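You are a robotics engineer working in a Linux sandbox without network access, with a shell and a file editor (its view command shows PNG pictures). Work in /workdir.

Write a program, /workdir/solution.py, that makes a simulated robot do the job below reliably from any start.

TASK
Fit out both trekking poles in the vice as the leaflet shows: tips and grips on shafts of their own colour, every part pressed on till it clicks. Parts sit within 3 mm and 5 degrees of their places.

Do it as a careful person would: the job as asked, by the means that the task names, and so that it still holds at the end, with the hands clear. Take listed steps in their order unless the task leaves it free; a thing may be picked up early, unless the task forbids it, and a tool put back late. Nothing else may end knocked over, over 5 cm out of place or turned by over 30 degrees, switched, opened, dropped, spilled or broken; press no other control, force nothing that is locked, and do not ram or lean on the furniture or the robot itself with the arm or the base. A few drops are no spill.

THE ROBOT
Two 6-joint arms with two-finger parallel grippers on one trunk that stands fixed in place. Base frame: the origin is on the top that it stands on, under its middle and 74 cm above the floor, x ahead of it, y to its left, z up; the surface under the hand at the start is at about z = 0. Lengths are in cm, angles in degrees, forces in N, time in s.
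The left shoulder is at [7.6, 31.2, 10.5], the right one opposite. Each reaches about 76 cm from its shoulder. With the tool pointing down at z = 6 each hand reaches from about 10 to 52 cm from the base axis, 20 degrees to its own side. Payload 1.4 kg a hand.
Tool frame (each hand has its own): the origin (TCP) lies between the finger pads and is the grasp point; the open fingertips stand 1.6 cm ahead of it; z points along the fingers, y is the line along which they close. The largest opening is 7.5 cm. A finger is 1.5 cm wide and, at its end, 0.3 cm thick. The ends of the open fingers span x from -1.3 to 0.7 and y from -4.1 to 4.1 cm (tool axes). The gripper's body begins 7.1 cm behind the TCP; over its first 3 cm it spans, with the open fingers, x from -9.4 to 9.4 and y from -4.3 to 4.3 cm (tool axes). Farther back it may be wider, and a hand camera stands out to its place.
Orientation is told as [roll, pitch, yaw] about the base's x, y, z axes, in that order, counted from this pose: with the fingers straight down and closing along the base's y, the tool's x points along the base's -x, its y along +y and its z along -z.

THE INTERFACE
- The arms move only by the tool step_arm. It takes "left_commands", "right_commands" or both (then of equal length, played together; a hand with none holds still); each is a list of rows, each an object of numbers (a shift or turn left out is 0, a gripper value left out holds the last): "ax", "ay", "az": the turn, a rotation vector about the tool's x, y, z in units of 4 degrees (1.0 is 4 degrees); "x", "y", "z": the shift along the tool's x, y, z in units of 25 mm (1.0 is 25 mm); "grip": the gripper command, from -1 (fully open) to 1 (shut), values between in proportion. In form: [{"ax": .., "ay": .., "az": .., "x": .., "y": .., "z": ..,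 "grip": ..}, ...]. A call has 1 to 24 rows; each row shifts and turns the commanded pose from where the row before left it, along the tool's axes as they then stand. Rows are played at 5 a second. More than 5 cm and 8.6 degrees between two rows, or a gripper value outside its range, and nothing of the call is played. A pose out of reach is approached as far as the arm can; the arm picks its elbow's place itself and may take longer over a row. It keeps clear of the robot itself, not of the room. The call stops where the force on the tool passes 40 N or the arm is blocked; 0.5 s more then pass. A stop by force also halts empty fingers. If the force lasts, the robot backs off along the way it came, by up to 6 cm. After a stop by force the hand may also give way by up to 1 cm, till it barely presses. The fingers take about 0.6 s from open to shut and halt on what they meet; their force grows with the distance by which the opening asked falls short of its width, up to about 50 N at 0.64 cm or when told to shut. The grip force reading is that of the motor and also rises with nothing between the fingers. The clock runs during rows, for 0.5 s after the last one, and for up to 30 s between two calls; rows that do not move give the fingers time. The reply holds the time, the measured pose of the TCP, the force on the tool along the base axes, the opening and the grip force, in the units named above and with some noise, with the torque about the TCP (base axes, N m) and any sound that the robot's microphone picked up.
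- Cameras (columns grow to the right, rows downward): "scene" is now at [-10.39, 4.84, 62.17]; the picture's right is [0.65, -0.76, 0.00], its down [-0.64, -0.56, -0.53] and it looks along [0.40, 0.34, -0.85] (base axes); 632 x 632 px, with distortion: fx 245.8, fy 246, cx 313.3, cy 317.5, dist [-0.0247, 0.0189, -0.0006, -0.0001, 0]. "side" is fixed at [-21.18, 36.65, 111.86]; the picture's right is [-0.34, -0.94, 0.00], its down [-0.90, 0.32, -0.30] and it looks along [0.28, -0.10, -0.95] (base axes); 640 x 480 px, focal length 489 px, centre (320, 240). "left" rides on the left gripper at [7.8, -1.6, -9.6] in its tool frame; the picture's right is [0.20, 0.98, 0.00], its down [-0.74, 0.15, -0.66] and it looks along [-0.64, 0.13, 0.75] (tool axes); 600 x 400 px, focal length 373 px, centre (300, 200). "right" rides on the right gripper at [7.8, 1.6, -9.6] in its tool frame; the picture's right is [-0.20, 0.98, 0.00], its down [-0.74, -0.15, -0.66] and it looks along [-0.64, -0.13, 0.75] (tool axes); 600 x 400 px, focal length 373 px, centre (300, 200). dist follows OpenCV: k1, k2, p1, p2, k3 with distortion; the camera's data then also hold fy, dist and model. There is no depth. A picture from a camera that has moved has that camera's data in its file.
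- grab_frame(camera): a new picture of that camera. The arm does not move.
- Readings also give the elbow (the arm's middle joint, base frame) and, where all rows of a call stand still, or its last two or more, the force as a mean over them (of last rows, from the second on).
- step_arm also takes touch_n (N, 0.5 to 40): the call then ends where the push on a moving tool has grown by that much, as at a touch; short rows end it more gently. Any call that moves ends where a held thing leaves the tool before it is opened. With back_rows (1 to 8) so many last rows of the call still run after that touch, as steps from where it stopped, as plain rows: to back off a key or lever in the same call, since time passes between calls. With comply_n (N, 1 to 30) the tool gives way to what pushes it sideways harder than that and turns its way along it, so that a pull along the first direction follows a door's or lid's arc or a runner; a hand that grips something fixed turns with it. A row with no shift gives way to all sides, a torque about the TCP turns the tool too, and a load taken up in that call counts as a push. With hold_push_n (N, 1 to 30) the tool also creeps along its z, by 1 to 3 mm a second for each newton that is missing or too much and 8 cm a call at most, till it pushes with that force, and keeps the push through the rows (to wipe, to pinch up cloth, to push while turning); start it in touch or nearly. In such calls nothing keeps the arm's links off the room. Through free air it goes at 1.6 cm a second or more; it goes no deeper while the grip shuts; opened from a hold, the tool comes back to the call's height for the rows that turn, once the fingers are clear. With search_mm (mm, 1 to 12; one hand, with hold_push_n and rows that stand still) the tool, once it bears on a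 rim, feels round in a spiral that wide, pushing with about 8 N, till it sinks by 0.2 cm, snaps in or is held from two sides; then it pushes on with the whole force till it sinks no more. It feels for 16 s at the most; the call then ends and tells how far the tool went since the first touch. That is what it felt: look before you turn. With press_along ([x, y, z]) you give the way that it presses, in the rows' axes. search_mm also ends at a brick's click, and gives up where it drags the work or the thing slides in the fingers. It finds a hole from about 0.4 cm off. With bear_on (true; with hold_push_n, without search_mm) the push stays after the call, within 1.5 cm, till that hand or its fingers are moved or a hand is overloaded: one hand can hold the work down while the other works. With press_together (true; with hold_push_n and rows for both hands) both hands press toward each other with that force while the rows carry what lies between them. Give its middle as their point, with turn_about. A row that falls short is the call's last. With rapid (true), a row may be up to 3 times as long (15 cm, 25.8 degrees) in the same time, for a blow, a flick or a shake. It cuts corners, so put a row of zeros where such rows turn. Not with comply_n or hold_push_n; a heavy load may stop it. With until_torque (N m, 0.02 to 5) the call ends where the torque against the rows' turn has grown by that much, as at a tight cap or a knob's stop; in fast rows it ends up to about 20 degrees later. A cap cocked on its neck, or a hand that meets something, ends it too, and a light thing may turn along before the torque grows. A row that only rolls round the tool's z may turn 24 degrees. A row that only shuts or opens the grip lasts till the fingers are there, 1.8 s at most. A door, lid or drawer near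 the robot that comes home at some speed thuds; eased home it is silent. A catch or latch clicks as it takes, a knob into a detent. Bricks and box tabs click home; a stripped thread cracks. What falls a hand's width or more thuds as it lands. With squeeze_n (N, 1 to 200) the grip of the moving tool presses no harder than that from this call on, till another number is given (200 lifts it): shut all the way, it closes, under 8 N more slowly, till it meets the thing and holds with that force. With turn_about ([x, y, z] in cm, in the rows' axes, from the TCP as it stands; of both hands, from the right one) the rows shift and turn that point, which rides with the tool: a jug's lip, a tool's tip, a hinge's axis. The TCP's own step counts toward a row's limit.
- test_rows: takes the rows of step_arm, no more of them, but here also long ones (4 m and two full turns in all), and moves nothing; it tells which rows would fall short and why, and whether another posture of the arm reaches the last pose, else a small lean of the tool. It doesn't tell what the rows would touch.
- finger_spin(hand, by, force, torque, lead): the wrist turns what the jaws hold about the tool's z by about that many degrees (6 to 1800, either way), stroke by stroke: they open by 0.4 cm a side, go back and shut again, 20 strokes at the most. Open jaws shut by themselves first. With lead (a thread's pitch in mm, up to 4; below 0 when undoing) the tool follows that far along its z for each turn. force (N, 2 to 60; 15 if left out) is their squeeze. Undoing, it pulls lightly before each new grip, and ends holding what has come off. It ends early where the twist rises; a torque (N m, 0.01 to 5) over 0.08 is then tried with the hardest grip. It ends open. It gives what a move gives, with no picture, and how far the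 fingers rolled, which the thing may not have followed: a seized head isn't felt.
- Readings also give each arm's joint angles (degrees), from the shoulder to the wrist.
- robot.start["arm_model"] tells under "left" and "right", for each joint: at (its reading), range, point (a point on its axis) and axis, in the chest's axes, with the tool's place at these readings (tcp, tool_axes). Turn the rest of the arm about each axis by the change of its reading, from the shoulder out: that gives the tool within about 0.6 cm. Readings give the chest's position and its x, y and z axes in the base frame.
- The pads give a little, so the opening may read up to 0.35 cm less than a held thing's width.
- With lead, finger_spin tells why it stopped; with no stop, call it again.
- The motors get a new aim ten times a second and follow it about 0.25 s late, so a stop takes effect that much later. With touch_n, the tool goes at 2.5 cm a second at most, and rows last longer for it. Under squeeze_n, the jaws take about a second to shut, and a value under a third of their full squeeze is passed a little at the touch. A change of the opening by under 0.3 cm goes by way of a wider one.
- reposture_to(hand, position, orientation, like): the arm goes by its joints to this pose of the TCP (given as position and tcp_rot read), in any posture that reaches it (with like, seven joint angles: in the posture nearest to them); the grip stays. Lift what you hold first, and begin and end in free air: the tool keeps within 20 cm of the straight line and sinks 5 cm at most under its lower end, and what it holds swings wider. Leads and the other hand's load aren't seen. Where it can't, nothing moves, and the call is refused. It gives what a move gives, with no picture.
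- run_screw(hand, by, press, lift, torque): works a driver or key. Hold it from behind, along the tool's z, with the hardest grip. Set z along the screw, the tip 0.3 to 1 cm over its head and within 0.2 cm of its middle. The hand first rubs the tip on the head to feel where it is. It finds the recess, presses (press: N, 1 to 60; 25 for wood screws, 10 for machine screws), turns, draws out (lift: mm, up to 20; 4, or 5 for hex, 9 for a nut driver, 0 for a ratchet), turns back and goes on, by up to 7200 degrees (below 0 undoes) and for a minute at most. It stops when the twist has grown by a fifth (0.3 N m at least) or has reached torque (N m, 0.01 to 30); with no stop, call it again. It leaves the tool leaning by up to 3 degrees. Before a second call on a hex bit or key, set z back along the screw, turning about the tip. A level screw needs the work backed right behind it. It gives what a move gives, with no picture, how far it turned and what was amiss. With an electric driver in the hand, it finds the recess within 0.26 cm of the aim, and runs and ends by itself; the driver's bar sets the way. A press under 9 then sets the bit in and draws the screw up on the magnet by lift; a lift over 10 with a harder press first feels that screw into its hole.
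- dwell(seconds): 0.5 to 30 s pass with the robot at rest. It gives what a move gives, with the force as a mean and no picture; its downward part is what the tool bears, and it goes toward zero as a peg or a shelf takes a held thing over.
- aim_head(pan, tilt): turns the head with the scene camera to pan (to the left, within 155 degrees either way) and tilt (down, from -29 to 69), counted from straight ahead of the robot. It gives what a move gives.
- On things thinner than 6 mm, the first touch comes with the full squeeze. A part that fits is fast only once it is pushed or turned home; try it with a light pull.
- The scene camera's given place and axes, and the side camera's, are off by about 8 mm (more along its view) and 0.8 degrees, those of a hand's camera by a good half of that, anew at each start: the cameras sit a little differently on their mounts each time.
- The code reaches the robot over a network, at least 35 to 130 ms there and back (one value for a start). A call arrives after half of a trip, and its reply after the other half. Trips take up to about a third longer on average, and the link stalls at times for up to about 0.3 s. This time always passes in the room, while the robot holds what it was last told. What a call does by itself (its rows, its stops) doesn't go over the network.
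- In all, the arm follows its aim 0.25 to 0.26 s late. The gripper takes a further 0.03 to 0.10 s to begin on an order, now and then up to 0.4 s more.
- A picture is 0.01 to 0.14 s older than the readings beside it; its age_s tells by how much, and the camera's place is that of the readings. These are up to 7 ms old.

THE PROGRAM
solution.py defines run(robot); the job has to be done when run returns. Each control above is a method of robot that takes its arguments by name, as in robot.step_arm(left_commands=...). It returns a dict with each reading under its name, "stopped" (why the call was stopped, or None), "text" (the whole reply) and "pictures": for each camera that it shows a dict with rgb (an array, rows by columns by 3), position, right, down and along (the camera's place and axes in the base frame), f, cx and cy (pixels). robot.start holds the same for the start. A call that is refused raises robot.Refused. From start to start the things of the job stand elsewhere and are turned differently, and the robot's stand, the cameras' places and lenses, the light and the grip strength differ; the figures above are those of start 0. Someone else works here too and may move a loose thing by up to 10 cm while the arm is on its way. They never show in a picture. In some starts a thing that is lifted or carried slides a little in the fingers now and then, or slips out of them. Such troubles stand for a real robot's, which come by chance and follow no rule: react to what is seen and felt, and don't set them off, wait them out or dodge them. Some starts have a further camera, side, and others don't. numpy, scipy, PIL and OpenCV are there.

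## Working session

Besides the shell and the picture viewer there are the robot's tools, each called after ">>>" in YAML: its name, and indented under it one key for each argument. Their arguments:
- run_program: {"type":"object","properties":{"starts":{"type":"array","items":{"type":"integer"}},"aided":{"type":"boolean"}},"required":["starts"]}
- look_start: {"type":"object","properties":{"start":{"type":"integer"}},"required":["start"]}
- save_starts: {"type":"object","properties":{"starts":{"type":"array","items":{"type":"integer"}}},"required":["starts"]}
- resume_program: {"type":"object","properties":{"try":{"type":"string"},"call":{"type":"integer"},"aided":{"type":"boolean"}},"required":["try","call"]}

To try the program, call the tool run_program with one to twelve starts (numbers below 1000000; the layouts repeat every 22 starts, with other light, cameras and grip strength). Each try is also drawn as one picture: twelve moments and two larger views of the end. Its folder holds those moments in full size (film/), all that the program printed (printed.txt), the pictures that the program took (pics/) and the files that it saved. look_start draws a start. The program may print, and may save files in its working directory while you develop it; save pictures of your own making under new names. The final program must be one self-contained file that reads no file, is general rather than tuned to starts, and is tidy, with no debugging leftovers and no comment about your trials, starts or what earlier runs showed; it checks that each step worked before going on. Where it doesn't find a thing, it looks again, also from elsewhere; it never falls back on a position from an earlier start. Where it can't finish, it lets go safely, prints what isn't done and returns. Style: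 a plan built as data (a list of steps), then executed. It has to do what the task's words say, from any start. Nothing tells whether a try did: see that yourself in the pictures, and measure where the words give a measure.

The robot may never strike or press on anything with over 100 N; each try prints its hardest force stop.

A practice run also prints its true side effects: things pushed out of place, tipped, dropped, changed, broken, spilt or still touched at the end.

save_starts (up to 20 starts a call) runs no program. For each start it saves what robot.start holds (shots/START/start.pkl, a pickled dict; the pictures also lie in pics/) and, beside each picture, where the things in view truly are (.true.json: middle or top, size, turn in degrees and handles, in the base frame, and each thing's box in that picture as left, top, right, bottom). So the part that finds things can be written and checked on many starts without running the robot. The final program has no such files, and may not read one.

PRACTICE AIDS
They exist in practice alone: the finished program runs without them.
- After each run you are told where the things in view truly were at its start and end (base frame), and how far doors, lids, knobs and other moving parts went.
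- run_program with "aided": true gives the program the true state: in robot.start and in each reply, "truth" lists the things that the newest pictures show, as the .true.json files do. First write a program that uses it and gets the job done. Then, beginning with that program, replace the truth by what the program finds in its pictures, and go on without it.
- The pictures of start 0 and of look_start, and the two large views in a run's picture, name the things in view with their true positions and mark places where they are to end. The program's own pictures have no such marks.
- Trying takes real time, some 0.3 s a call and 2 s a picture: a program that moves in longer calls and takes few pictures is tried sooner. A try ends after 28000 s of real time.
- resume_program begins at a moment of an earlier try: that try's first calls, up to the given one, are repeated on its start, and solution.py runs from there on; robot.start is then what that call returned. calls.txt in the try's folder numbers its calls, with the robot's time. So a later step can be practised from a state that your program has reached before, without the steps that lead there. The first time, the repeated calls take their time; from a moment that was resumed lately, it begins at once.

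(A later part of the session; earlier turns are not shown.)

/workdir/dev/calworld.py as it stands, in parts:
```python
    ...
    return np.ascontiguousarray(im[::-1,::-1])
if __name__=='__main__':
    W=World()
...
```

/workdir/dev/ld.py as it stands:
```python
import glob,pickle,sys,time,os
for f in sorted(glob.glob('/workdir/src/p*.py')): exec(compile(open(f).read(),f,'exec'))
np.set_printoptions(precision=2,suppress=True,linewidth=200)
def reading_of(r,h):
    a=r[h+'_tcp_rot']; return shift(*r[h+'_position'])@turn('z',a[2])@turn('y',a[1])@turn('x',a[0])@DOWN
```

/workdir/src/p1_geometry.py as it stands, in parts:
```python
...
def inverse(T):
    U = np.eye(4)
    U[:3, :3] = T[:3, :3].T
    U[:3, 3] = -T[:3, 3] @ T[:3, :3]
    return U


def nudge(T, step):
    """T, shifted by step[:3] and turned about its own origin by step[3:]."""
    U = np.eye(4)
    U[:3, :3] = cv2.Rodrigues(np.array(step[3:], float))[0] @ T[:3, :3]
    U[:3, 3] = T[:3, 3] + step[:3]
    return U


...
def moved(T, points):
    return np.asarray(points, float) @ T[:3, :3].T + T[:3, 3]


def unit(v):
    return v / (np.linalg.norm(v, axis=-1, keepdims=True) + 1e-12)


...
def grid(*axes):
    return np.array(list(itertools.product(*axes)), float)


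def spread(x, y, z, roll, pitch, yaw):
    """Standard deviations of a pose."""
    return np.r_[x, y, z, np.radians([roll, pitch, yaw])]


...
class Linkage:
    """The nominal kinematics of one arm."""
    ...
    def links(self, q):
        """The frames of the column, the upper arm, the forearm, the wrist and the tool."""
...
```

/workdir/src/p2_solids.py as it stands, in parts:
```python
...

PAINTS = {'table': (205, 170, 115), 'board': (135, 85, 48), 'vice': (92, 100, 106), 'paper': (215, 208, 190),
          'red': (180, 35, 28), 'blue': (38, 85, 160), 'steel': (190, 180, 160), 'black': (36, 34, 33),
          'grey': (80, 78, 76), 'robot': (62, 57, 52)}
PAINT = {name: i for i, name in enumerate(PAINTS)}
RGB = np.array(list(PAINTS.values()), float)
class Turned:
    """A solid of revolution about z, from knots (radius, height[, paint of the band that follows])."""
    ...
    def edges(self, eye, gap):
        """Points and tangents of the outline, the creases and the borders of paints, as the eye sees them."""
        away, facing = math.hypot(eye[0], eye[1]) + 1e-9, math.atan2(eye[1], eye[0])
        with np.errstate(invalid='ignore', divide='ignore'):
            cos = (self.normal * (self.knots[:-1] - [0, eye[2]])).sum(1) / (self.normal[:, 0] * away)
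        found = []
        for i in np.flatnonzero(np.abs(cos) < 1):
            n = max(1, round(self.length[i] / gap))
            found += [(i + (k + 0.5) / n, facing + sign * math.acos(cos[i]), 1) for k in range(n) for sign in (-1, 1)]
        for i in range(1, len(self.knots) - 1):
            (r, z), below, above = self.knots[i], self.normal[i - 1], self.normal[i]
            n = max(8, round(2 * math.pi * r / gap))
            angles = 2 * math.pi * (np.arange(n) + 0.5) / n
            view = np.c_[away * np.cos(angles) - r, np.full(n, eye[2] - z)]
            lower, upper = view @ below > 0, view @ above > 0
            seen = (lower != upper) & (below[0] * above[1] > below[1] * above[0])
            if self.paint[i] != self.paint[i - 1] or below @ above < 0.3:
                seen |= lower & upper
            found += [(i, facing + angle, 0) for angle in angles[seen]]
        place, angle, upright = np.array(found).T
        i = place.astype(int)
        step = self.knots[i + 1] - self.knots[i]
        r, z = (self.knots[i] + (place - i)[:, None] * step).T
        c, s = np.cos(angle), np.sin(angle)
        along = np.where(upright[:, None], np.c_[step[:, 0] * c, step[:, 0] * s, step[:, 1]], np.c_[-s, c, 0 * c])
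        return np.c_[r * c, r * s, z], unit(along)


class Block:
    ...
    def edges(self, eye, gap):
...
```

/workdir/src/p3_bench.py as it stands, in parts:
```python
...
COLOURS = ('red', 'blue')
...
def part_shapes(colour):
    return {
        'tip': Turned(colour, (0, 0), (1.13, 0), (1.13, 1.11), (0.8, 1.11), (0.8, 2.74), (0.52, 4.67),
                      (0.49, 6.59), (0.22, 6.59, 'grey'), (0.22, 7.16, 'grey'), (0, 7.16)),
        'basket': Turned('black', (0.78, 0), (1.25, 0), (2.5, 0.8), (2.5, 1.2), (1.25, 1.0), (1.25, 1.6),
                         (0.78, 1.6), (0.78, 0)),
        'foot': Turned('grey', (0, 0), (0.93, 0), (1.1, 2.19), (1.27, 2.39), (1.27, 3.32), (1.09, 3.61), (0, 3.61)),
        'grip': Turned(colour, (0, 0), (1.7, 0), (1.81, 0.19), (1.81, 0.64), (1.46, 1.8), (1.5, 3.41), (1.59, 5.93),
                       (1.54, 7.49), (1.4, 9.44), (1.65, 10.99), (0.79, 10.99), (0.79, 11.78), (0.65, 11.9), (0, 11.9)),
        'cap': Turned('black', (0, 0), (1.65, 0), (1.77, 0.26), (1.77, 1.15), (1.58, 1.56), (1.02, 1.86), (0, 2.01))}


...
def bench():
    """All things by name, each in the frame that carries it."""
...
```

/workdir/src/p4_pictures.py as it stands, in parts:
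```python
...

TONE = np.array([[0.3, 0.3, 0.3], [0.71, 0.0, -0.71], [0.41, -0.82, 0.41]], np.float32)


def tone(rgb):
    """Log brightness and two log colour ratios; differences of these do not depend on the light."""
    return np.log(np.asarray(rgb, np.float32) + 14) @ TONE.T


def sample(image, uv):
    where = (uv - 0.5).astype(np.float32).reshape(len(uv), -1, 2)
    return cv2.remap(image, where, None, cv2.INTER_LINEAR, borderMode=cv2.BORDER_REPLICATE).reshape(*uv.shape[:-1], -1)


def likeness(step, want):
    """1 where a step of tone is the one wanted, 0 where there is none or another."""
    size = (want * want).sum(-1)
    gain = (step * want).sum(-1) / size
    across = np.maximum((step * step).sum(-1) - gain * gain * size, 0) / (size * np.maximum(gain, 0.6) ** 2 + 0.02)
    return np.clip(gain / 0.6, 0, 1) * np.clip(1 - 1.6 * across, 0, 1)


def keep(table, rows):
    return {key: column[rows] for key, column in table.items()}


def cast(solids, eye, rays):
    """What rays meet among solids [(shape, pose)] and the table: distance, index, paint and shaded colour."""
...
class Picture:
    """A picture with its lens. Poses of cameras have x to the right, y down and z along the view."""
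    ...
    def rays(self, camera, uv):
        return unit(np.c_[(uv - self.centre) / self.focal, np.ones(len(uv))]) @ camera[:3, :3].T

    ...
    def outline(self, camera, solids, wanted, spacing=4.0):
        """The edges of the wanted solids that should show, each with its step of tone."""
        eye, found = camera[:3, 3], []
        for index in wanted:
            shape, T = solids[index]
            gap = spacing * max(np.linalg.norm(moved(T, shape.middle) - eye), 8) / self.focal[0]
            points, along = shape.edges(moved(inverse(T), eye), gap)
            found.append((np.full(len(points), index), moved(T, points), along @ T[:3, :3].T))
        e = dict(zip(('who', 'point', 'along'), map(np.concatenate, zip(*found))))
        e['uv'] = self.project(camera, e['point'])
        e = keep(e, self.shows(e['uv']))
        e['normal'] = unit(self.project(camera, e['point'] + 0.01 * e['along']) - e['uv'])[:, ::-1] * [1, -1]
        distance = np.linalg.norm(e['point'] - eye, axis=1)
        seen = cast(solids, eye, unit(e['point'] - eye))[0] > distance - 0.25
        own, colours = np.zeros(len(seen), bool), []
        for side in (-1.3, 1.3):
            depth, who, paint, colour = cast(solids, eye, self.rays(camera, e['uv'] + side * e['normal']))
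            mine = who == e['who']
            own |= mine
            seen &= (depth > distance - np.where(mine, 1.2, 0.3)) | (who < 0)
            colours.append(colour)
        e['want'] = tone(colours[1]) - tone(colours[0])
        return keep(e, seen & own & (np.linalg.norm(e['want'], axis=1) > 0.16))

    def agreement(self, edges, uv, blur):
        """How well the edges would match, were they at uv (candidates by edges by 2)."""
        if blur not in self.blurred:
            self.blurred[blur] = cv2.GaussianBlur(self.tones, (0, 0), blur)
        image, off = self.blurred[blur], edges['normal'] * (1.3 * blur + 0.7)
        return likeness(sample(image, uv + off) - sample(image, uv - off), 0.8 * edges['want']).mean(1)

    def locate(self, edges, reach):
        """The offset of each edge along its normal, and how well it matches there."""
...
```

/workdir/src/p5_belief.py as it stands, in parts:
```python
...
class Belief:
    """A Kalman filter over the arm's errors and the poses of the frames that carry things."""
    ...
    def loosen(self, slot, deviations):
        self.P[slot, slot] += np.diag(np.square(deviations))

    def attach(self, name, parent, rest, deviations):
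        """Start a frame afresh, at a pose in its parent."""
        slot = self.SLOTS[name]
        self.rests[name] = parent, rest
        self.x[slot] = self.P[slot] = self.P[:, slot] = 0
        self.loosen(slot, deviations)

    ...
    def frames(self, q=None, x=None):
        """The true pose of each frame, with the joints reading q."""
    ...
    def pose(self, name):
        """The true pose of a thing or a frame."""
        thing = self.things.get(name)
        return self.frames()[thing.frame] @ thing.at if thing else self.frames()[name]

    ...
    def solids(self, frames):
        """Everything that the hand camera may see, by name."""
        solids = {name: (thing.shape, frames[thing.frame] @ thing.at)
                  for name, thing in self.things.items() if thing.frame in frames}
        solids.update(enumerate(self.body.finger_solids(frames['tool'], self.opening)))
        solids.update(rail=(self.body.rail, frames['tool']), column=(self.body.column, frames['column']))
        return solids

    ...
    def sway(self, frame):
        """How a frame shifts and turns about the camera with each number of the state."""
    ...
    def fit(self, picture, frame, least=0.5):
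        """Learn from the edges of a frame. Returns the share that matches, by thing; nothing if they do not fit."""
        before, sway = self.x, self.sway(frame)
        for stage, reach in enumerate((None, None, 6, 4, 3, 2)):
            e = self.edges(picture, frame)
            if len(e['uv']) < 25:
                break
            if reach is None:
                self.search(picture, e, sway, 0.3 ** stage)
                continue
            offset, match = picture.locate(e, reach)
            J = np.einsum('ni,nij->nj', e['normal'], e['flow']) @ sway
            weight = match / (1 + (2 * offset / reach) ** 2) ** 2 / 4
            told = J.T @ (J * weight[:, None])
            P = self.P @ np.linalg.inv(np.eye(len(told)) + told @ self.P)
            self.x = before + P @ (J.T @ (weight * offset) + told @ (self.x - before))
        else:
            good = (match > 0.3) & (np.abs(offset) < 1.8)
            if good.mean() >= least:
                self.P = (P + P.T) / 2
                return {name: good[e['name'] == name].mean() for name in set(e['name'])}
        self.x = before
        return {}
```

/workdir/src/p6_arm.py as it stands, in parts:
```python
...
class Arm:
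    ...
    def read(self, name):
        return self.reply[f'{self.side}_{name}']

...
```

View /workdir/dev/m0.png

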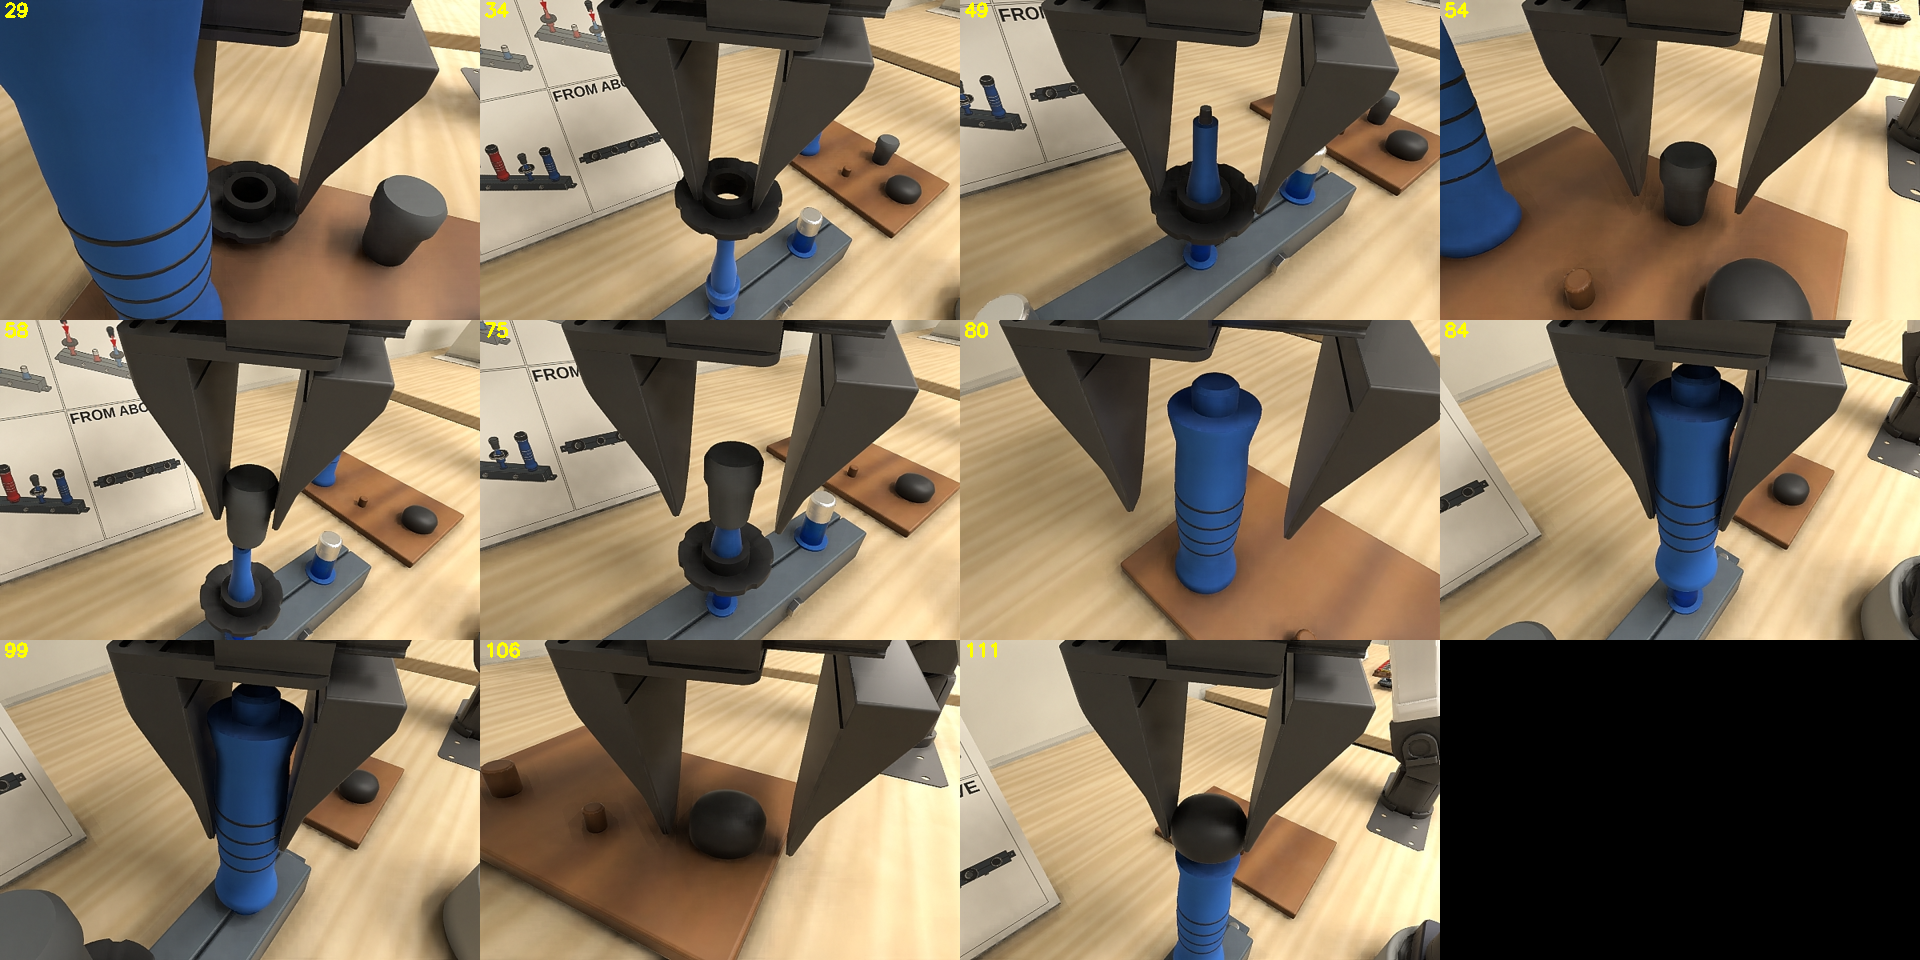

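```bash
cd /workdir && export OMP_NUM_THREADS=1 && cat > dev/shots.py <<'E'
exec(open('/workdir/dev/ld.py').read())
def load(run): return pickle.load(open(f'/workdir/runs/{run}/shots.pkl','rb'))
def picture_of(s): return Picture(dict(s['shot'],rgb=cv2.imdecode(s['jpg'],1)))
def belief_of(s):
    """A belief whose frames are those logged, with the camera and the part a little loose."""
    F=s['frames']; side='left' if F['column'][1,3]>0 else 'right'; L=Linkage(side)
    B=Belief(L,L.links(L.HOME)[-1],np.eye(4)); B.opening=s['opening']
    B.links=lambda q,x:[F[k] for k in('column','upper','fore','wrist')]+[nudge(F['tool'],x[B.SLOTS['tool']])]
    B.P[:]=0; B.x[:]=0; B.loosen(B.SLOTS['tool'],B.STRAY)
    B.attach('camera','tool',inverse(F['tool'])@F['camera'],np.zeros(6))
    for k in('vice','red','blue','leaflet'): B.attach(k,'base',F[k],spread(.03,.03,0,0,0,.1))
    if 'part' in F: B.attach('part','tool',inverse(F['tool'])@F['part'],spread(.15,.05,.15,1,2,0))
    for n,(f,at) in s['things'].items():
        if n in B.things: B.things[n].frame,B.things[n].at=f,at
    return B
E
cat > dev/t_tones.py <<'E'
exec(open('/workdir/dev/shots.py').read())
names=list(PAINTS); S={}
for run in sys.argv[1:]:
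  for s in load(run)[3::2]:
    B=belief_of(s); pic=picture_of(s); F=B.frames(); sol=B.solids(F); cam=F['camera']
    uv=grid(np.arange(5,600,6),np.arange(5,400,6)); lst=list(sol.values())
    d,who,paint,col=cast(lst,cam[:3,3],pic.rays(cam,uv)); ok=np.ones(len(uv),bool)
    for o in((3,0),(-3,0),(0,3),(0,-3)): ok&=cast(lst,cam[:3,3],pic.rays(cam,uv+o))[2]==paint
    rgb=sample(pic.rgb,uv[:,None])[:,0]; ok&=d<45
    t=ok&(paint==0)
    if t.sum()<50: continue
    gain=RGB[0]/np.median(rgb[t],0)
    keys=list(sol)
    for w in set(who[ok]):
        if w<0: continue
        n=keys[w]; k=('held ' if n in B.things and B.things[n].frame=='part' else '')+(str(n).split(' ',1)[-1] if isinstance(n,str) else 'finger')
        for p in set(paint[ok&(who==w)]):
            m=ok&(who==w)&(paint==p); S.setdefault((k,names[p]),[]).append(rgb[m]*gain)
for k in sorted(S):
    a=np.concatenate(S[k]); a=a[np.argsort(a.sum(1))]; n=len(a)
    if n>40: print(f'{str(k):28s}{n:6d}',*[np.median(a[int(n*p):int(n*(p+.1))+1],0).astype(int) for p in(.05,.25,.45,.8)],PAINTS[k[1]])
E
python3 dev/t_tones.py 011_start2 012_start0 012_start14
```

```text
('basket', 'black')           4776 [12 10  8] [25 22 18] [33 31 26] [50 47 40] (36, 34, 33)
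('board', 'board')           56981 [73 47 27] [99 65 37] [124  81  48] [163 111  68] (135, 85, 48)
('cap', 'black')              3141 [24 19 14] [37 31 25] [51 46 38] [80 74 63] (36, 34, 33)
('column', 'robot')           1511 [51 46 39] [62 56 46] [70 63 53] [189 174 148] (62, 57, 52)
('finger', 'robot')          80421 [43 36 27] [51 44 32] [57 49 37] [68 59 47] (62, 57, 52)
('foot', 'grey')              4720 [37 31 24] [53 47 39] [89 86 74] [109 106  95] (80, 78, 76)
('grip', 'blue')             25443 [24 43 63] [29 53 75] [32 59 86] [ 44  84 133] (38, 85, 160)
('grip', 'red')              11331 [115  24  15] [139  28  17] [152  32  22] [209  43  27] (180, 35, 28)
('held basket', 'black')      4862 [12 10  7] [19 17 14] [26 23 19] [39 36 30] (36, 34, 33)
('held cap', 'black')         1174 [14 13  9] [27 24 18] [35 31 24] [42 38 29] (36, 34, 33)
('held foot', 'grey')         1463 [18 17 13] [29 28 22] [58 52 42] [72 67 56] (80, 78, 76)
('held grip', 'blue')         5681 [ 9 18 30] [25 43 63] [31 57 85] [ 37  70 107] (38, 85, 160)
('held tip', 'blue')          1914 [10 15 23] [22 34 49] [29 44 64] [ 40  65 100] (38, 85, 160)
('held tip', 'grey')            94 [26 20 16] [30 25 21] [36 30 25] [49 39 30] (80, 78, 76)
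('held tip', 'red')            958 [83 15  8] [112  23  14] [142  30  19] [173  39  26] (180, 35, 28)
('leaflet', 'paper')         64580 [126 113  86] [179 159 123] [200 179 142] [241 220 179] (215, 208, 190)
('post', 'robot')             5967 [31 27 20] [67 58 42] [90 78 56] [120 107  82] (62, 57, 52)
('rail', 'robot')            66766 [35 30 23] [51 45 34] [60 53 41] [207 175 122] (62, 57, 52)
('thick stub', 'blue')        1006 [ 4 28 72] [ 8 37 81] [14 45 87] [ 44  82 131] (38, 85, 160)
('thick stub', 'red')          127 [98  9  5] [111  18  13] [113  29  24] [175  44  33] (180, 35, 28)
('thick stub', 'steel')       1697 [134 117  93] [185 160 116] [199 182 148] [213 197 161] (190, 180, 160)
('thin stub', 'blue')          644 [ 5 29 72] [ 9 35 87] [16 45 96] [ 50  92 148] (38, 85, 160)
('thin stub', 'red')           257 [88  4  2] [105   9   6] [114  18  12] [151  35  25] (180, 35, 28)
('thin stub', 'steel')         138 [85 76 63] [108  99  81] [138 119  94] [194 181 152] (190, 180, 160)
('tip', 'blue')               1814 [19 27 38] [26 39 58] [30 47 68] [ 42  73 112] (38, 85, 160)
('tip', 'grey')                 81 [28 20 15] [35 30 24] [39 33 25] [57 42 33] (80, 78, 76)
('tip', 'red')                 825 [82 17  9] [115  25  15] [133  29  18] [167  39  25] (180, 35, 28)
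('vice', 'vice')             28107 [69 69 63] [84 86 79] [96 98 92] [112 115 107] (92, 100, 106)
```

```bash
cd /workdir && export OMP_NUM_THREADS=1 && cat > dev/t_match.py <<'E'
exec(open('/workdir/dev/shots.py').read())
S={}
for run in sys.argv[1:]:
  for i,s in enumerate(load(run)):
    if i<3 or i%2: continue
    B=belief_of(s); pic=picture_of(s)
    for frame,uv,good in s['marks']:
        if frame=='tool' or (frame!='part' and good.mean()<.4): continue
        m=B.fit(pic,frame,0); e=B.edges(pic,frame)
        for n,v in m.items():
            c=(e['name']==n).sum()
            if c>15: S.setdefault((frame if frame in('part','vice') else 'board',n.split(' ',1)[-1]),[]).append((v,c))
for k in sorted(S):
    a=np.array(S[k]); print(f'{str(k):26s} {len(a):4d} share',np.percentile(a[:,0],[0,10,50]),'n',np.percentile(a[:,1],[10,50]).astype(int))
E
python3 dev/t_match.py 011_start2 012_start0 012_start14
python3 - <<'E'
import re
p='/workdir/src/p2_solids.py'; s=open(p).read()
a=s.index("PAINTS = {"); b=s.index("PAINT = {name")
s=s[:a]+"""PAINTS = {'table': (228, 196, 146), 'board': (138, 93, 60), 'vice': (107, 113, 117), 'paper': (240, 225, 200),
          'red': (200, 42, 30), 'blue': (42, 82, 145), 'steel': (225, 212, 190), 'black': (42, 40, 37),
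          'grey': (92, 90, 84), 'robot': (80, 71, 60)}
"""+s[b:]
open(p,'w').write(s)
p='/workdir/src/p4_pictures.py'; s=open(p).read()
s=s.replace('''def likeness(step, want):
    """1 where a step of tone is the one wanted, 0 where there is none or another."""
    size = (want * want).sum(-1)
    gain = (step * want).sum(-1) / size
    across = np.maximum((step * step).sum(-1) - gain * gain * size, 0) / (size * np.maximum(gain, 0.6) ** 2 + 0.02)
    return np.clip(gain / 0.6, 0, 1) * np.clip(1 - 1.6 * across, 0, 1)
''','''def likeness(step, wants):
    """1 where a step of tone is one of those wanted, 0 where there is none or another."""
    best, whole = 0, (step * step).sum(-1)
    for want in np.moveaxis(np.float32(wants), -2, 0):
        size = np.maximum((want * want).sum(-1), 0.03)
        gain = (step * want).sum(-1) / size
        across = np.maximum(whole - gain * gain * size, 0) / (size * np.maximum(gain, 0.6) ** 2 + 0.02)
        best = np.maximum(best, np.clip(gain / 0.6, 0, 1) * np.clip(1 - 1.6 * across, 0, 1))
    return best
''')
s=s.replace('''        own, colours = np.zeros(len(seen), bool), []
''','''        own, tones = np.zeros(len(seen), bool), []
''').replace('''            colours.append(colour)
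        e['want'] = tone(colours[1]) - tone(colours[0])
        return keep(e, seen & own & (np.linalg.norm(e['want'], axis=1) > 0.16))''','''            seen &= mine | (paint != PAINT['robot'])
            shaded = colour * np.where(mine & (paint != PAINT['board']), 0.4, 0.8)[:, None]
            tones.append(tone(np.stack([colour, shaded], 1)))
        e['want'] = tones[1] - tones[0]
        return keep(e, seen & own & (np.linalg.norm(e['want'][:, 0], axis=1) > 0.16))''')
s=s.replace("each with its step of tone.","each with its step of tone in light and in shade.")
open(p,'w').write(s)
p='/workdir/src/p3_bench.py'; s=open(p).read()
s=s.replace("(0.22, 6.59, 'grey'), (0.22, 7.16, 'grey')","(0.22, 6.59, 'black'), (0.22, 7.16, 'black')")
open(p,'w').write(s)
E
echo; python3 dev/t_match.py 011_start2 012_start0 012_start14
```

```text
('board', 'basket')          22 share [0.35 0.38 0.56] n [ 28 104]
('board', 'board')           38 share [0.51 0.85 0.97] n [39 85]
('board', 'cap')             21 share [0.44 0.57 0.86] n [19 36]
('board', 'foot')            26 share [0.27 0.37 0.56] n [20 43]
('board', 'grip')            33 share [0.3  0.61 0.88] n [131 177]
('board', 'tip')             13 share [0.46 0.53 0.64] n [102 208]
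('part', 'basket')           20 share [0.51 0.52 0.6 ] n [181 198]
('part', 'cap')               6 share [0.7  0.78 0.9 ] n [72 78]
('part', 'foot')             11 share [0.55 0.7  0.75] n [78 81]
('part', 'grip')             10 share [0.43 0.46 0.5 ] n [224 228]
('part', 'tip')              20 share [0.24 0.28 0.36] n [154 165]
('vice', 'basket')           12 share [0.4  0.43 0.63] n [ 19 151]
('vice', 'foot')              8 share [0.   0.29 1.  ] n [21 34]
('vice', 'grip')              6 share [0.67 0.68 0.72] n [120 123]
('vice', 'thick stub')       46 share [0.55 0.63 0.68] n [23 92]
('vice', 'thin stub')        39 share [0.52 0.54 0.62] n [32 58]
('vice', 'tip')              25 share [0.08 0.19 0.4 ] n [30 94]
('vice', 'vice')             57 share [0.36 0.61 0.81] n [33 66]

('board', 'basket')          22 share [0.34 0.37 0.54] n [ 28 104]
('board', 'board')           38 share [0.69 0.84 0.98] n [38 86]
('board', 'cap')             21 share [0.7  0.79 0.94] n [19 36]
('board', 'foot')            26 share [0.7  0.79 1.  ] n [20 43]
('board', 'grip')            33 share [0.36 0.61 0.89] n [116 164]
('board', 'tip')             13 share [0.48 0.63 0.76] n [100 206]
('part', 'basket')           20 share [0.49 0.54 0.6 ] n [177 195]
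('part', 'cap')               6 share [0.69 0.78 0.95] n [56 63]
('part', 'foot')             11 share [0.83 0.89 0.92] n [62 64]
('part', 'grip')             10 share [0.41 0.42 0.5 ] n [153 159]
('part', 'tip')              20 share [0.41 0.52 0.65] n [107 115]
('vice', 'basket')           12 share [0.35 0.43 0.64] n [ 19 151]
('vice', 'foot')              7 share [0.42 0.74 0.97] n [28 35]
('vice', 'grip')              6 share [0.59 0.64 0.7 ] n [119 123]
('vice', 'thick stub')       46 share [0.57 0.66 0.75] n [23 92]
('vice', 'thin stub')        39 share [0.49 0.55 0.63] n [32 58]
('vice', 'tip')              25 share [0.22 0.37 0.57] n [30 94]
('vice', 'vice')             57 share [0.37 0.59 0.82] n [33 66]
```

```bash
cd /workdir && export OMP_NUM_THREADS=1 && cat > dev/refit.py <<'E'
# usage: refit.py run "[(idx,frame),...]" cols : re-fit logged shots with the present code, crop around the frame's edges
exec(open('/workdir/dev/shots.py').read())
def tile(pic_rgb,marks,w=400,crop=None,label=''):
    k=3; im=cv2.resize(pic_rgb,None,fx=k,fy=k,interpolation=cv2.INTER_CUBIC); im=np.uint8(255*(im/255.)**.7)
    for uv,good in marks:
        for (u,v),g in zip(uv,good): cv2.circle(im,(int(u*k*16-8),int(v*k*16-8)),22,(0,255,0) if g else (255,0,255),-1,cv2.LINE_AA,4)
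    if crop is not None:
        c=(crop.min(0)+crop.max(0))/2; h=max((crop.max(0)-crop.min(0)).max()/2+12,50)
        im=cv2.getRectSubPix(im,(int(2*h*k),)*2,tuple(map(float,c*k))); im=cv2.resize(im,(w,w),interpolation=cv2.INTER_AREA)
    else: im=cv2.resize(im,(w,w*2//3),interpolation=cv2.INTER_AREA)
    im=np.ascontiguousarray(im[::-1,::-1]); cv2.putText(im,label,(4,16),0,0.55,(255,255,0),2); return im
def sheet(ims,cols):
    while len(ims)%cols: ims.append(ims[0]*0)
    cv2.imwrite('/workdir/dev/m0.png',np.vstack([np.hstack(ims[i:i+cols]) for i in range(0,len(ims),cols)])[...,::-1])
if __name__=='__main__' and len(sys.argv)>3:
    S=load(sys.argv[1]); ims=[]
    for i,frame,*name in eval(sys.argv[2]):
        s=S[i]; B=belief_of(s); pic=picture_of(s); m=B.fit(pic,frame,0); e=B.edges(pic,frame)
        if name: e=keep(e,np.array([name[0] in n for n in e['name']]))
        off,q=pic.locate(e,2); good=(q>.3)&(abs(off)<1.8)
        ims.append(tile(cv2.imdecode(s['jpg'],1),[(e['uv'],good)],crop=e['uv'],label=f'{i} {good.mean():.2f}'))
    sheet(ims,int(sys.argv[3]))
E
python3 dev/refit.py 011_start2 "[(13,'part'),(25,'part'),(34,'part'),(49,'part'),(84,'part'),(99,'part'),(34,'vice','tip'),(58,'vice','blue b'),(29,'blue','basket'),(80,'blue','grip'),(3,'vice'),(6,'blue','tip')]" 4
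```

```text
(no output)
```

View /workdir/dev/m0.png

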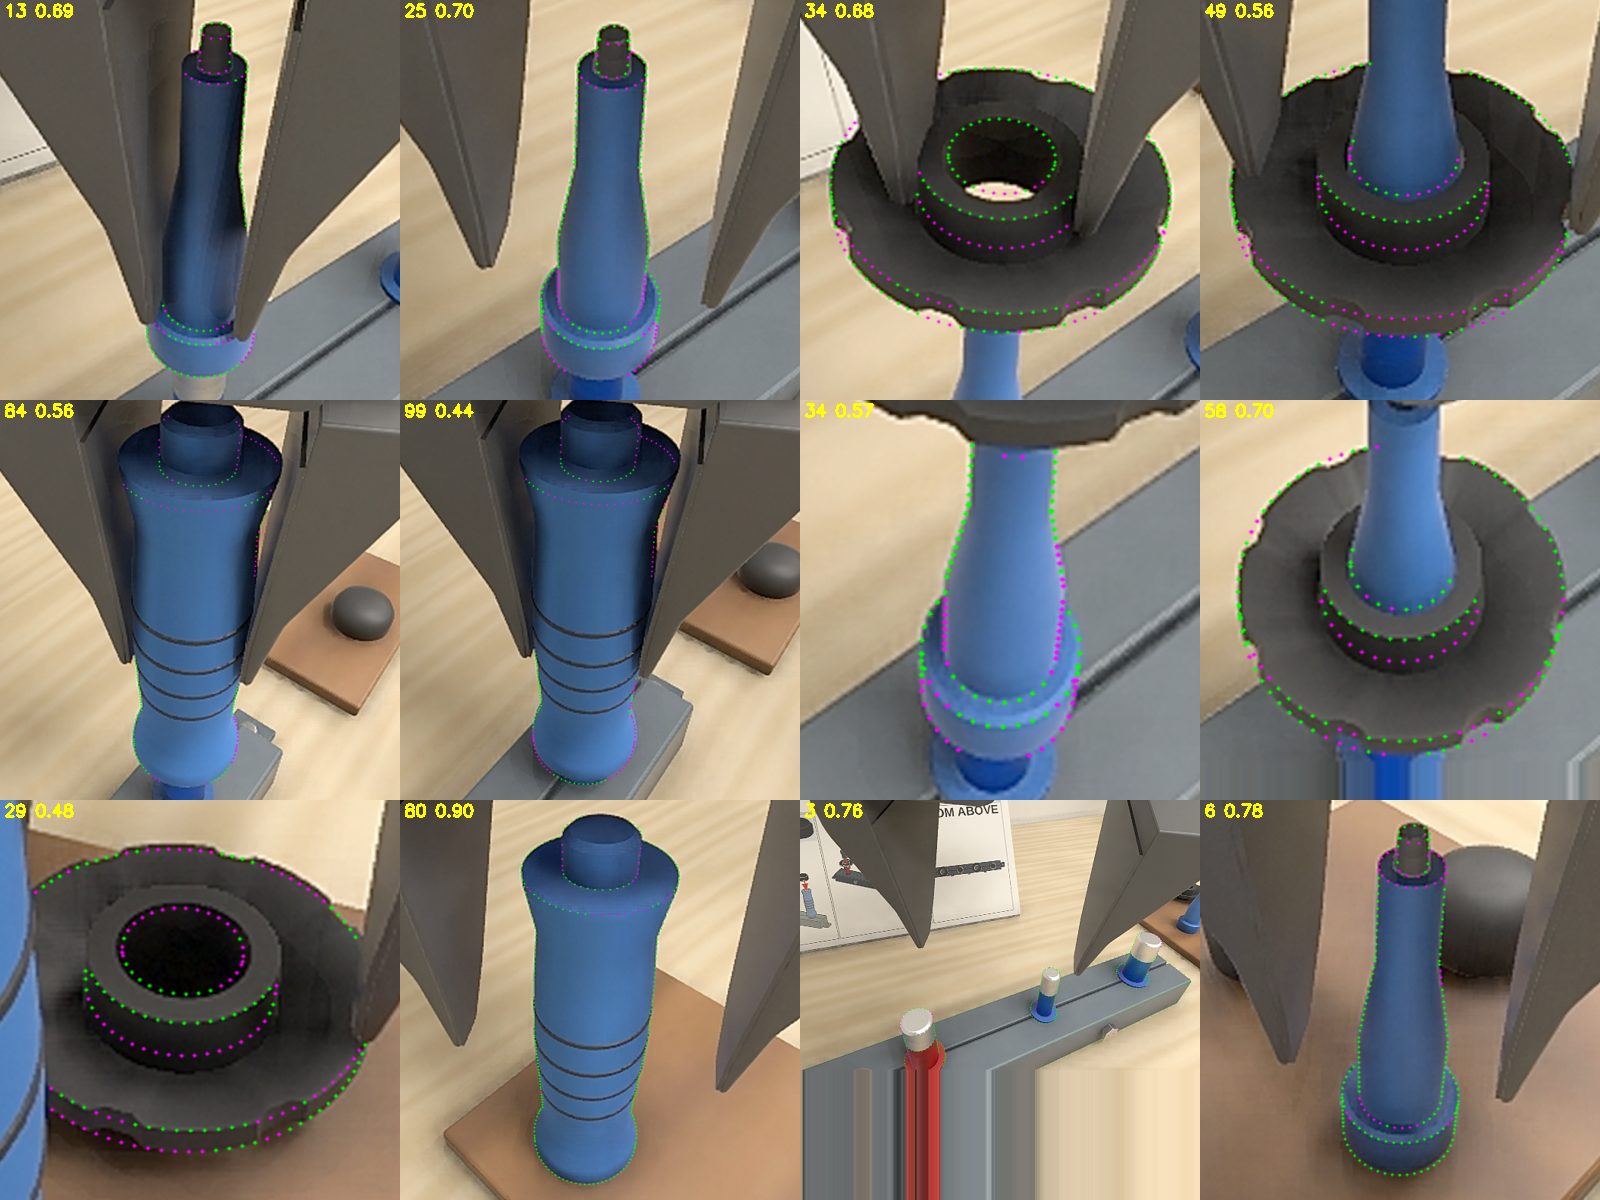

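```bash
cd /workdir && export OMP_NUM_THREADS=1 && python3 - <<'E'
import sys; sys.argv=['x']
exec(open('/workdir/dev/refit.py').read())
S=load('011_start2')
for i,fr in((25,'part'),(99,'part')):
    s=S[i]; B=belief_of(s); pic=picture_of(s); B.fit(pic,fr,0); e=B.edges(pic,fr); off,q=pic.locate(e,2)
    z=moved(inverse(B.pose('part')),e['point'])[:,2]
    for k in np.flatnonzero((z<1.05)&(q<.3))[::4]:
        at=e['uv'][k]+np.arange(-3,3.1,1.5)[:,None]*e['normal'][k]
        print(i,'z%.1f off %.1f q %.2f'%(z[k],off[k],q[k]),*sample(pic.rgb,at[:,None])[:,0].astype(int),'want',e['want'][k,0])
E
```

```text
25 z0.0 off -1.0 q 0.14 [ 44  85 152] [ 46  85 150] [ 49  82 140] [ 53  80 131] [ 54  82 131] want [-0.22  0.04  0.01]
25 z0.0 off 0.4 q 0.19 [47 49 49] [47 50 51] [46 52 60] [48 58 77] [41 55 79] want [-0.47 -0.65 -0.  ]
99 z0.3 off -3.2 q 0.00 [30 54 91] [35 55 87] [40 52 71] [35 39 44] [38 39 39] want [0.4  0.66 0.  ]
99 z0.6 off -3.2 q 0.00 [30 55 91] [35 56 89] [40 53 74] [36 41 46] [39 41 41] want [0.4  0.66 0.  ]
99 z0.2 off -1.4 q 0.29 [79 83 87] [75 79 83] [68 75 83] [ 58  75 102] [ 47  78 125] want [-0.47 -0.65 -0.  ]
99 z0.2 off 1.1 q 0.13 [82 86 90] [80 86 90] [ 74  86 103] [ 59  87 130] [ 52  92 153] want [-0.47 -0.65 -0.  ]
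99 z0.2 off -3.2 q 0.00 [84 89 94] [ 78  89 106] [ 70  98 143] [ 61 102 167] [ 56 105 178] want [-0.47 -0.65 -0.  ]
99 z0.2 off -1.9 q 0.19 [35 36 36] [33 35 38] [29 38 53] [36 54 82] [30 53 87] want [-0.4  -0.66 -0.  ]
99 z0.2 off -3.8 q 0.00 [28 28 30] [27 28 29] [24 26 30] [26 35 51] [30 49 78] want [-0.47 -0.65 -0.  ]
99 z0.6 off -3.2 q 0.00 [ 85  94 102] [ 79 100 132] [ 73 115 179] [ 63 114 190] [ 60 113 189] want [-0.4  -0.66 -0.  ]
99 z0.6 off -3.8 q 0.00 [42 41 36] [39 43 46] [41 54 73] [36 58 90] [30 56 92] want [-0.4  -0.66 -0.  ]
```

```bash
cd /workdir && export OMP_NUM_THREADS=1 && python3 - <<'E'
p='/workdir/src/p4_pictures.py'; s=open(p).read()
a=s.index("        own, tones = np.zeros"); b=s.index("    def agreement")
s=s[:a]+'''        own, tones, paints = np.zeros(len(seen), bool), [], []
        for side in (-1.3, 1.3):
            depth, who, paint, colour = cast(solids, eye, self.rays(camera, e['uv'] + side * e['normal']))
            mine = who == e['who']
            own |= mine
            seen &= (depth > distance - np.where(mine, 1.2, 0.3)) | (who < 0)
            seen &= mine | (paint != PAINT['robot'])
            tones.append(tone(colour[:, None] * np.where(mine[:, None], *LIGHTS[:, None])[..., None]))
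            paints.append(paint)
        e['want'] = tones[1] - tones[0]
        flat = np.array([isinstance(solids[index][0], Block) for index in e['who']], bool)
        e['want'][flat] = e['want'][flat, :1]
        return keep(e, seen & own & (paints[0] != paints[1]) & (np.linalg.norm(e['want'][:, 0], axis=1) > 0.16))

'''+s[b:]
s=s.replace("each with its step of tone in light and in shade.","each with its step of tone in the three lights.")
s=s.replace('''TONE = np.array([[0.3, 0.3, 0.3], [0.71, 0.0, -0.71], [0.41, -0.82, 0.41]], np.float32)
''','''TONE = np.array([[0.3, 0.3, 0.3], [0.71, 0.0, -0.71], [0.41, -0.82, 0.41]], np.float32)
# How bright a round part (first row) and what lies behind it may be: the hand shades neither, the one or the other.
LIGHTS = np.array([[1.0, 0.4, 1.15], [1.0, 0.8, 0.5]])
''')
open(p,'w').write(s)
p='/workdir/src/p2_solids.py'; s=open(p).read()
s=s.replace('''            if self.paint[i] != self.paint[i - 1] or below @ above < 0.3:
''','''            if self.paint[i] != self.paint[i - 1] or below @ above < 0:
''') if 0 else s
open(p,'w').write(s)
E
cat > dev/t_prof.py <<'E'
exec(open('/workdir/dev/shots.py').read())
kind=sys.argv[1]; runs=sys.argv[2:]; items=[]
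for run in runs:
  for i,s in enumerate(load(run)):
    if i<3: continue
    for frame,uv,good in s['marks']:
        if frame=='tool' or (frame!='part' and good.mean()<.4): continue
        if any(n.endswith(kind) and f==frame for n,(f,at) in s['things'].items()): items.append((s,frame))
rng=np.random.default_rng(0); items=[items[k] for k in rng.permutation(len(items))[:70]]
knots=bench()['red '+kind].shape.knots.copy(); k0=knots.copy(); paints=bench()['red '+kind].shape.paint
pics=[picture_of(s) for s,_ in items]
for it in range(3):
    H=np.zeros((knots.size,)*2); g=np.zeros(knots.size); R=[]
    for (s,frame),pic in zip(items,pics):
        B=belief_of(s)
        for c in COLOURS:
            old=B.things[f'{c} {kind}'].shape; B.things[f'{c} {kind}'].shape=Turned('black',*[(*k,list(PAINTS)[p]) for k,p in zip(knots,list(old.paint)+[0])])
        P0=B.P.copy(); x0=B.x.copy()
        if not B.fit(pic,frame,.3): continue
        e=B.edges(pic,frame); off,q=pic.locate(e,3); w=q/(1+(off/1.2)**2)**2/4
        J=np.einsum('ni,nij->nj',e['normal'],e['flow']); K=np.zeros((len(off),knots.size))
        for n in set(e['name']):
            if not n.endswith(kind): continue
            T=B.pose(n)
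            for j in np.flatnonzero(e['name']==n):
                p=moved(inverse(T),e['point'][j]); rz=np.array([np.hypot(*p[:2]),p[2]]); d=np.diff(knots,axis=0)
                t=np.clip(((rz-knots[:-1])*d).sum(1)/(d*d).sum(1),0,1); a=np.linalg.norm(knots[:-1]+t[:,None]*d-rz,axis=1).argmin()
                dr=J[j,:3]@(T[:3,:2]@unit(p[:2])); dz=J[j,:3]@T[:3,2]
                K[j,2*a:2*a+4]=np.r_[dr*(1-t[a]),dz*(1-t[a]),dr*t[a],dz*t[a]]
                if q[j]>.3: R.append(off[j])
        A=J@B.sway(frame); r=off+A@(B.x-x0)
        W=np.linalg.inv(np.diag(1/(w+1e-6))+A@P0@A.T)
        H+=K.T@W@K; g+=K.T@W@r
    prior=np.full(knots.shape,1/.08**2); prior[knots==0]=1e8; prior=prior.ravel()*3
    knots=knots+np.linalg.solve(H+np.diag(prior),g-prior*(knots-k0).ravel()).reshape(-1,2)
    print(it,'rms',np.std(R).round(2),len(R))
print(kind,[tuple(map(float,k)) for k in knots.round(2)])
E
(python3 dev/t_prof.py basket 011_start2 012_start0 012_start14; python3 dev/t_prof.py tip 011_start2 012_start0 012_start14 ) & (python3 dev/t_prof.py grip 011_start2 012_start0 012_start14; python3 dev/t_prof.py foot 011_start2 012_start0 012_start14; python3 dev/t_prof.py cap 011_start2 012_start0 012_start14); wait
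```

```text
0 rms 1.44 4324
1 rms 1.29 4309
2 rms 1.23 4321
basket [(0.78, 0.0), (1.25, -0.0), (2.51, 0.84), (2.52, 1.23), (1.25, 1.0), (1.25, 1.6), (0.83, 1.55), (0.78, 0.0)]
0 rms 0.7 9549
1 rms 0.66 9525
2 rms 0.64 9517
grip [(-0.0, 0.0), (1.71, -0.0), (1.84, 0.23), (1.79, 0.67), (1.45, 1.79), (1.5, 3.41), (1.6, 5.84), (1.54, 7.53), (1.4, 9.48), (1.66, 10.99), (0.8, 10.99), (0.79, 11.76), (0.65, 11.9), (-0.0, 11.9)]
0 rms 0.8 4510
1 rms 0.75 4562
2 rms 0.75 4582
tip [(-0.0, 0.0), (1.12, 0.05), (1.15, 1.1), (0.8, 1.11), (0.81, 2.75), (0.51, 4.66), (0.5, 6.61), (0.23, 6.62), (0.22, 7.21), (-0.0, 7.16)]
0 rms 0.62 3187
1 rms 0.59 3208
2 rms 0.46 3201
foot [(-0.0, 0.0), (0.95, 0.1), (1.11, 2.19), (1.27, 2.41), (1.28, 3.31), (1.1, 3.62), (-0.0, 3.61)]
0 rms 0.67 1955
1 rms 0.65 1999
2 rms 0.64 1994
cap [(-0.0, 0.0), (1.66, 0.05), (1.76, 0.22), (1.79, 1.19), (1.55, 1.63), (1.02, 1.86), (0.0, 2.01)]
```

```bash
cd /workdir && export OMP_NUM_THREADS=1 && python3 - <<'E'
p='/workdir/src/p3_bench.py'; s=open(p).read()
s=s.replace("""(0.78, 0), (1.25, 0), (2.5, 0.8), (2.5, 1.2), (1.25, 1.0), (1.25, 1.6),
                         (0.78, 1.6), (0.78, 0)),""","""(0.82, 0), (1.25, 0), (2.51, 0.84), (2.52, 1.22), (1.25, 0.7), (1.25, 1.6),
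                         (0.82, 1.6), (0.82, 0)),""")
s=s.replace("(0, 0), (0.93, 0), (1.1, 2.19)","(0, 0), (0.92, 0), (1.11, 2.19)").replace("(0, 0), (1.7, 0), (1.81, 0.19), (1.81, 0.64), (1.46, 1.8)","(0, 0), (1.7, 0), (1.83, 0.22), (1.8, 0.66), (1.46, 1.8)")
s=s.replace("(1.77, 0.26), (1.77, 1.15), (1.58, 1.56)","(1.77, 0.24), (1.78, 1.18), (1.56, 1.6)")
open(p,'w').write(s)
E
python3 dev/t_match.py 011_start2 012_start0 012_start14
```

```text
('board', 'basket')          21 share [0.66 0.73 0.83] n [26 50]
('board', 'board')           38 share [0.67 0.85 1.  ] n [39 64]
('board', 'cap')             21 share [0.81 0.88 1.  ] n [20 32]
('board', 'foot')            26 share [0.89 0.97 1.  ] n [20 43]
('board', 'grip')            33 share [0.89 0.93 0.99] n [104 150]
('board', 'tip')             13 share [0.86 0.87 0.93] n [ 71 147]
('part', 'basket')           20 share [0.79 0.81 0.84] n [84 95]
('part', 'cap')               6 share [0.82 0.89 0.96] n [59 63]
('part', 'foot')             11 share [0.82 0.9  0.93] n [62 64]
('part', 'grip')             10 share [0.79 0.8  0.84] n [ 98 107]
('part', 'tip')              20 share [0.64 0.87 0.96] n [68 77]
('vice', 'basket')           12 share [0.45 0.48 0.83] n [20 90]
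('vice', 'foot')              8 share [0.38 0.55 1.  ] n [24 34]
('vice', 'grip')              6 share [0.92 0.93 0.99] n [100 107]
('vice', 'thick stub')       46 share [0.85 0.93 0.96] n [22 64]
('vice', 'thin stub')        39 share [0.9  0.94 1.  ] n [21 32]
('vice', 'tip')              27 share [0.35 0.44 0.89] n [19 66]
('vice', 'vice')             56 share [0.45 0.72 0.93] n [29 47]
```

```bash
cd /workdir && df -h . | tail -1; du -sh runs/012_start0/* | tr '\n' ' '; ls runs/012_start0/pics | head -6 | tr '\n' ' '; ls runs/012_start0/pics | wc -l; head -12 runs/012_start0/calls.txt | cut -c1-150; rm -f dev/cal0.pkl dev/cal1.pkl; grep -n "MOVED" runs/01*/log.txt | head; grep -n "stopped" runs/012*/log.txt | cut -c1-260 | head -8
```

```text
/dev/vda        252G  2.2G   79G   3% /
4.0K	runs/012_start0/calls.txt 1.9M	runs/012_start0/film 884K	runs/012_start0/film.png 16K	runs/012_start0/log.txt 17M	runs/012_start0/pics 4.0K	runs/012_start0/printed.txt 16M	runs/012_start0/shots.pkl 56K	runs/012_start0/solution.py 000_left.json 000_left.png 000_right.json 000_right.png 000_scene.json 000_scene.png 110
1 3.1 s step_arm
2 5.9 s step_arm
3 7.2 s test_rows
4 10.8 s step_arm
5 15.3 s step_arm
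6 17.5 s step_arm
7 18.6 s step_arm
8 18.7 s grab_frame
9 20.2 s step_arm
10 20.3 s grab_frame
11 21.8 s step_arm
12 22.0 s grab_frame
runs/012_start0/log.txt:48:  #38 t=71 9 rows {'touch_n': 12}  [15.59 36.84  9.22] F [-1.2 -1.2  1.7] w 1.52 50.6 {'stopped': "stopped in row 9 (left hand): the force on the tool changed by as much as was asked; the commanded pose now lies on the row's line, as
```

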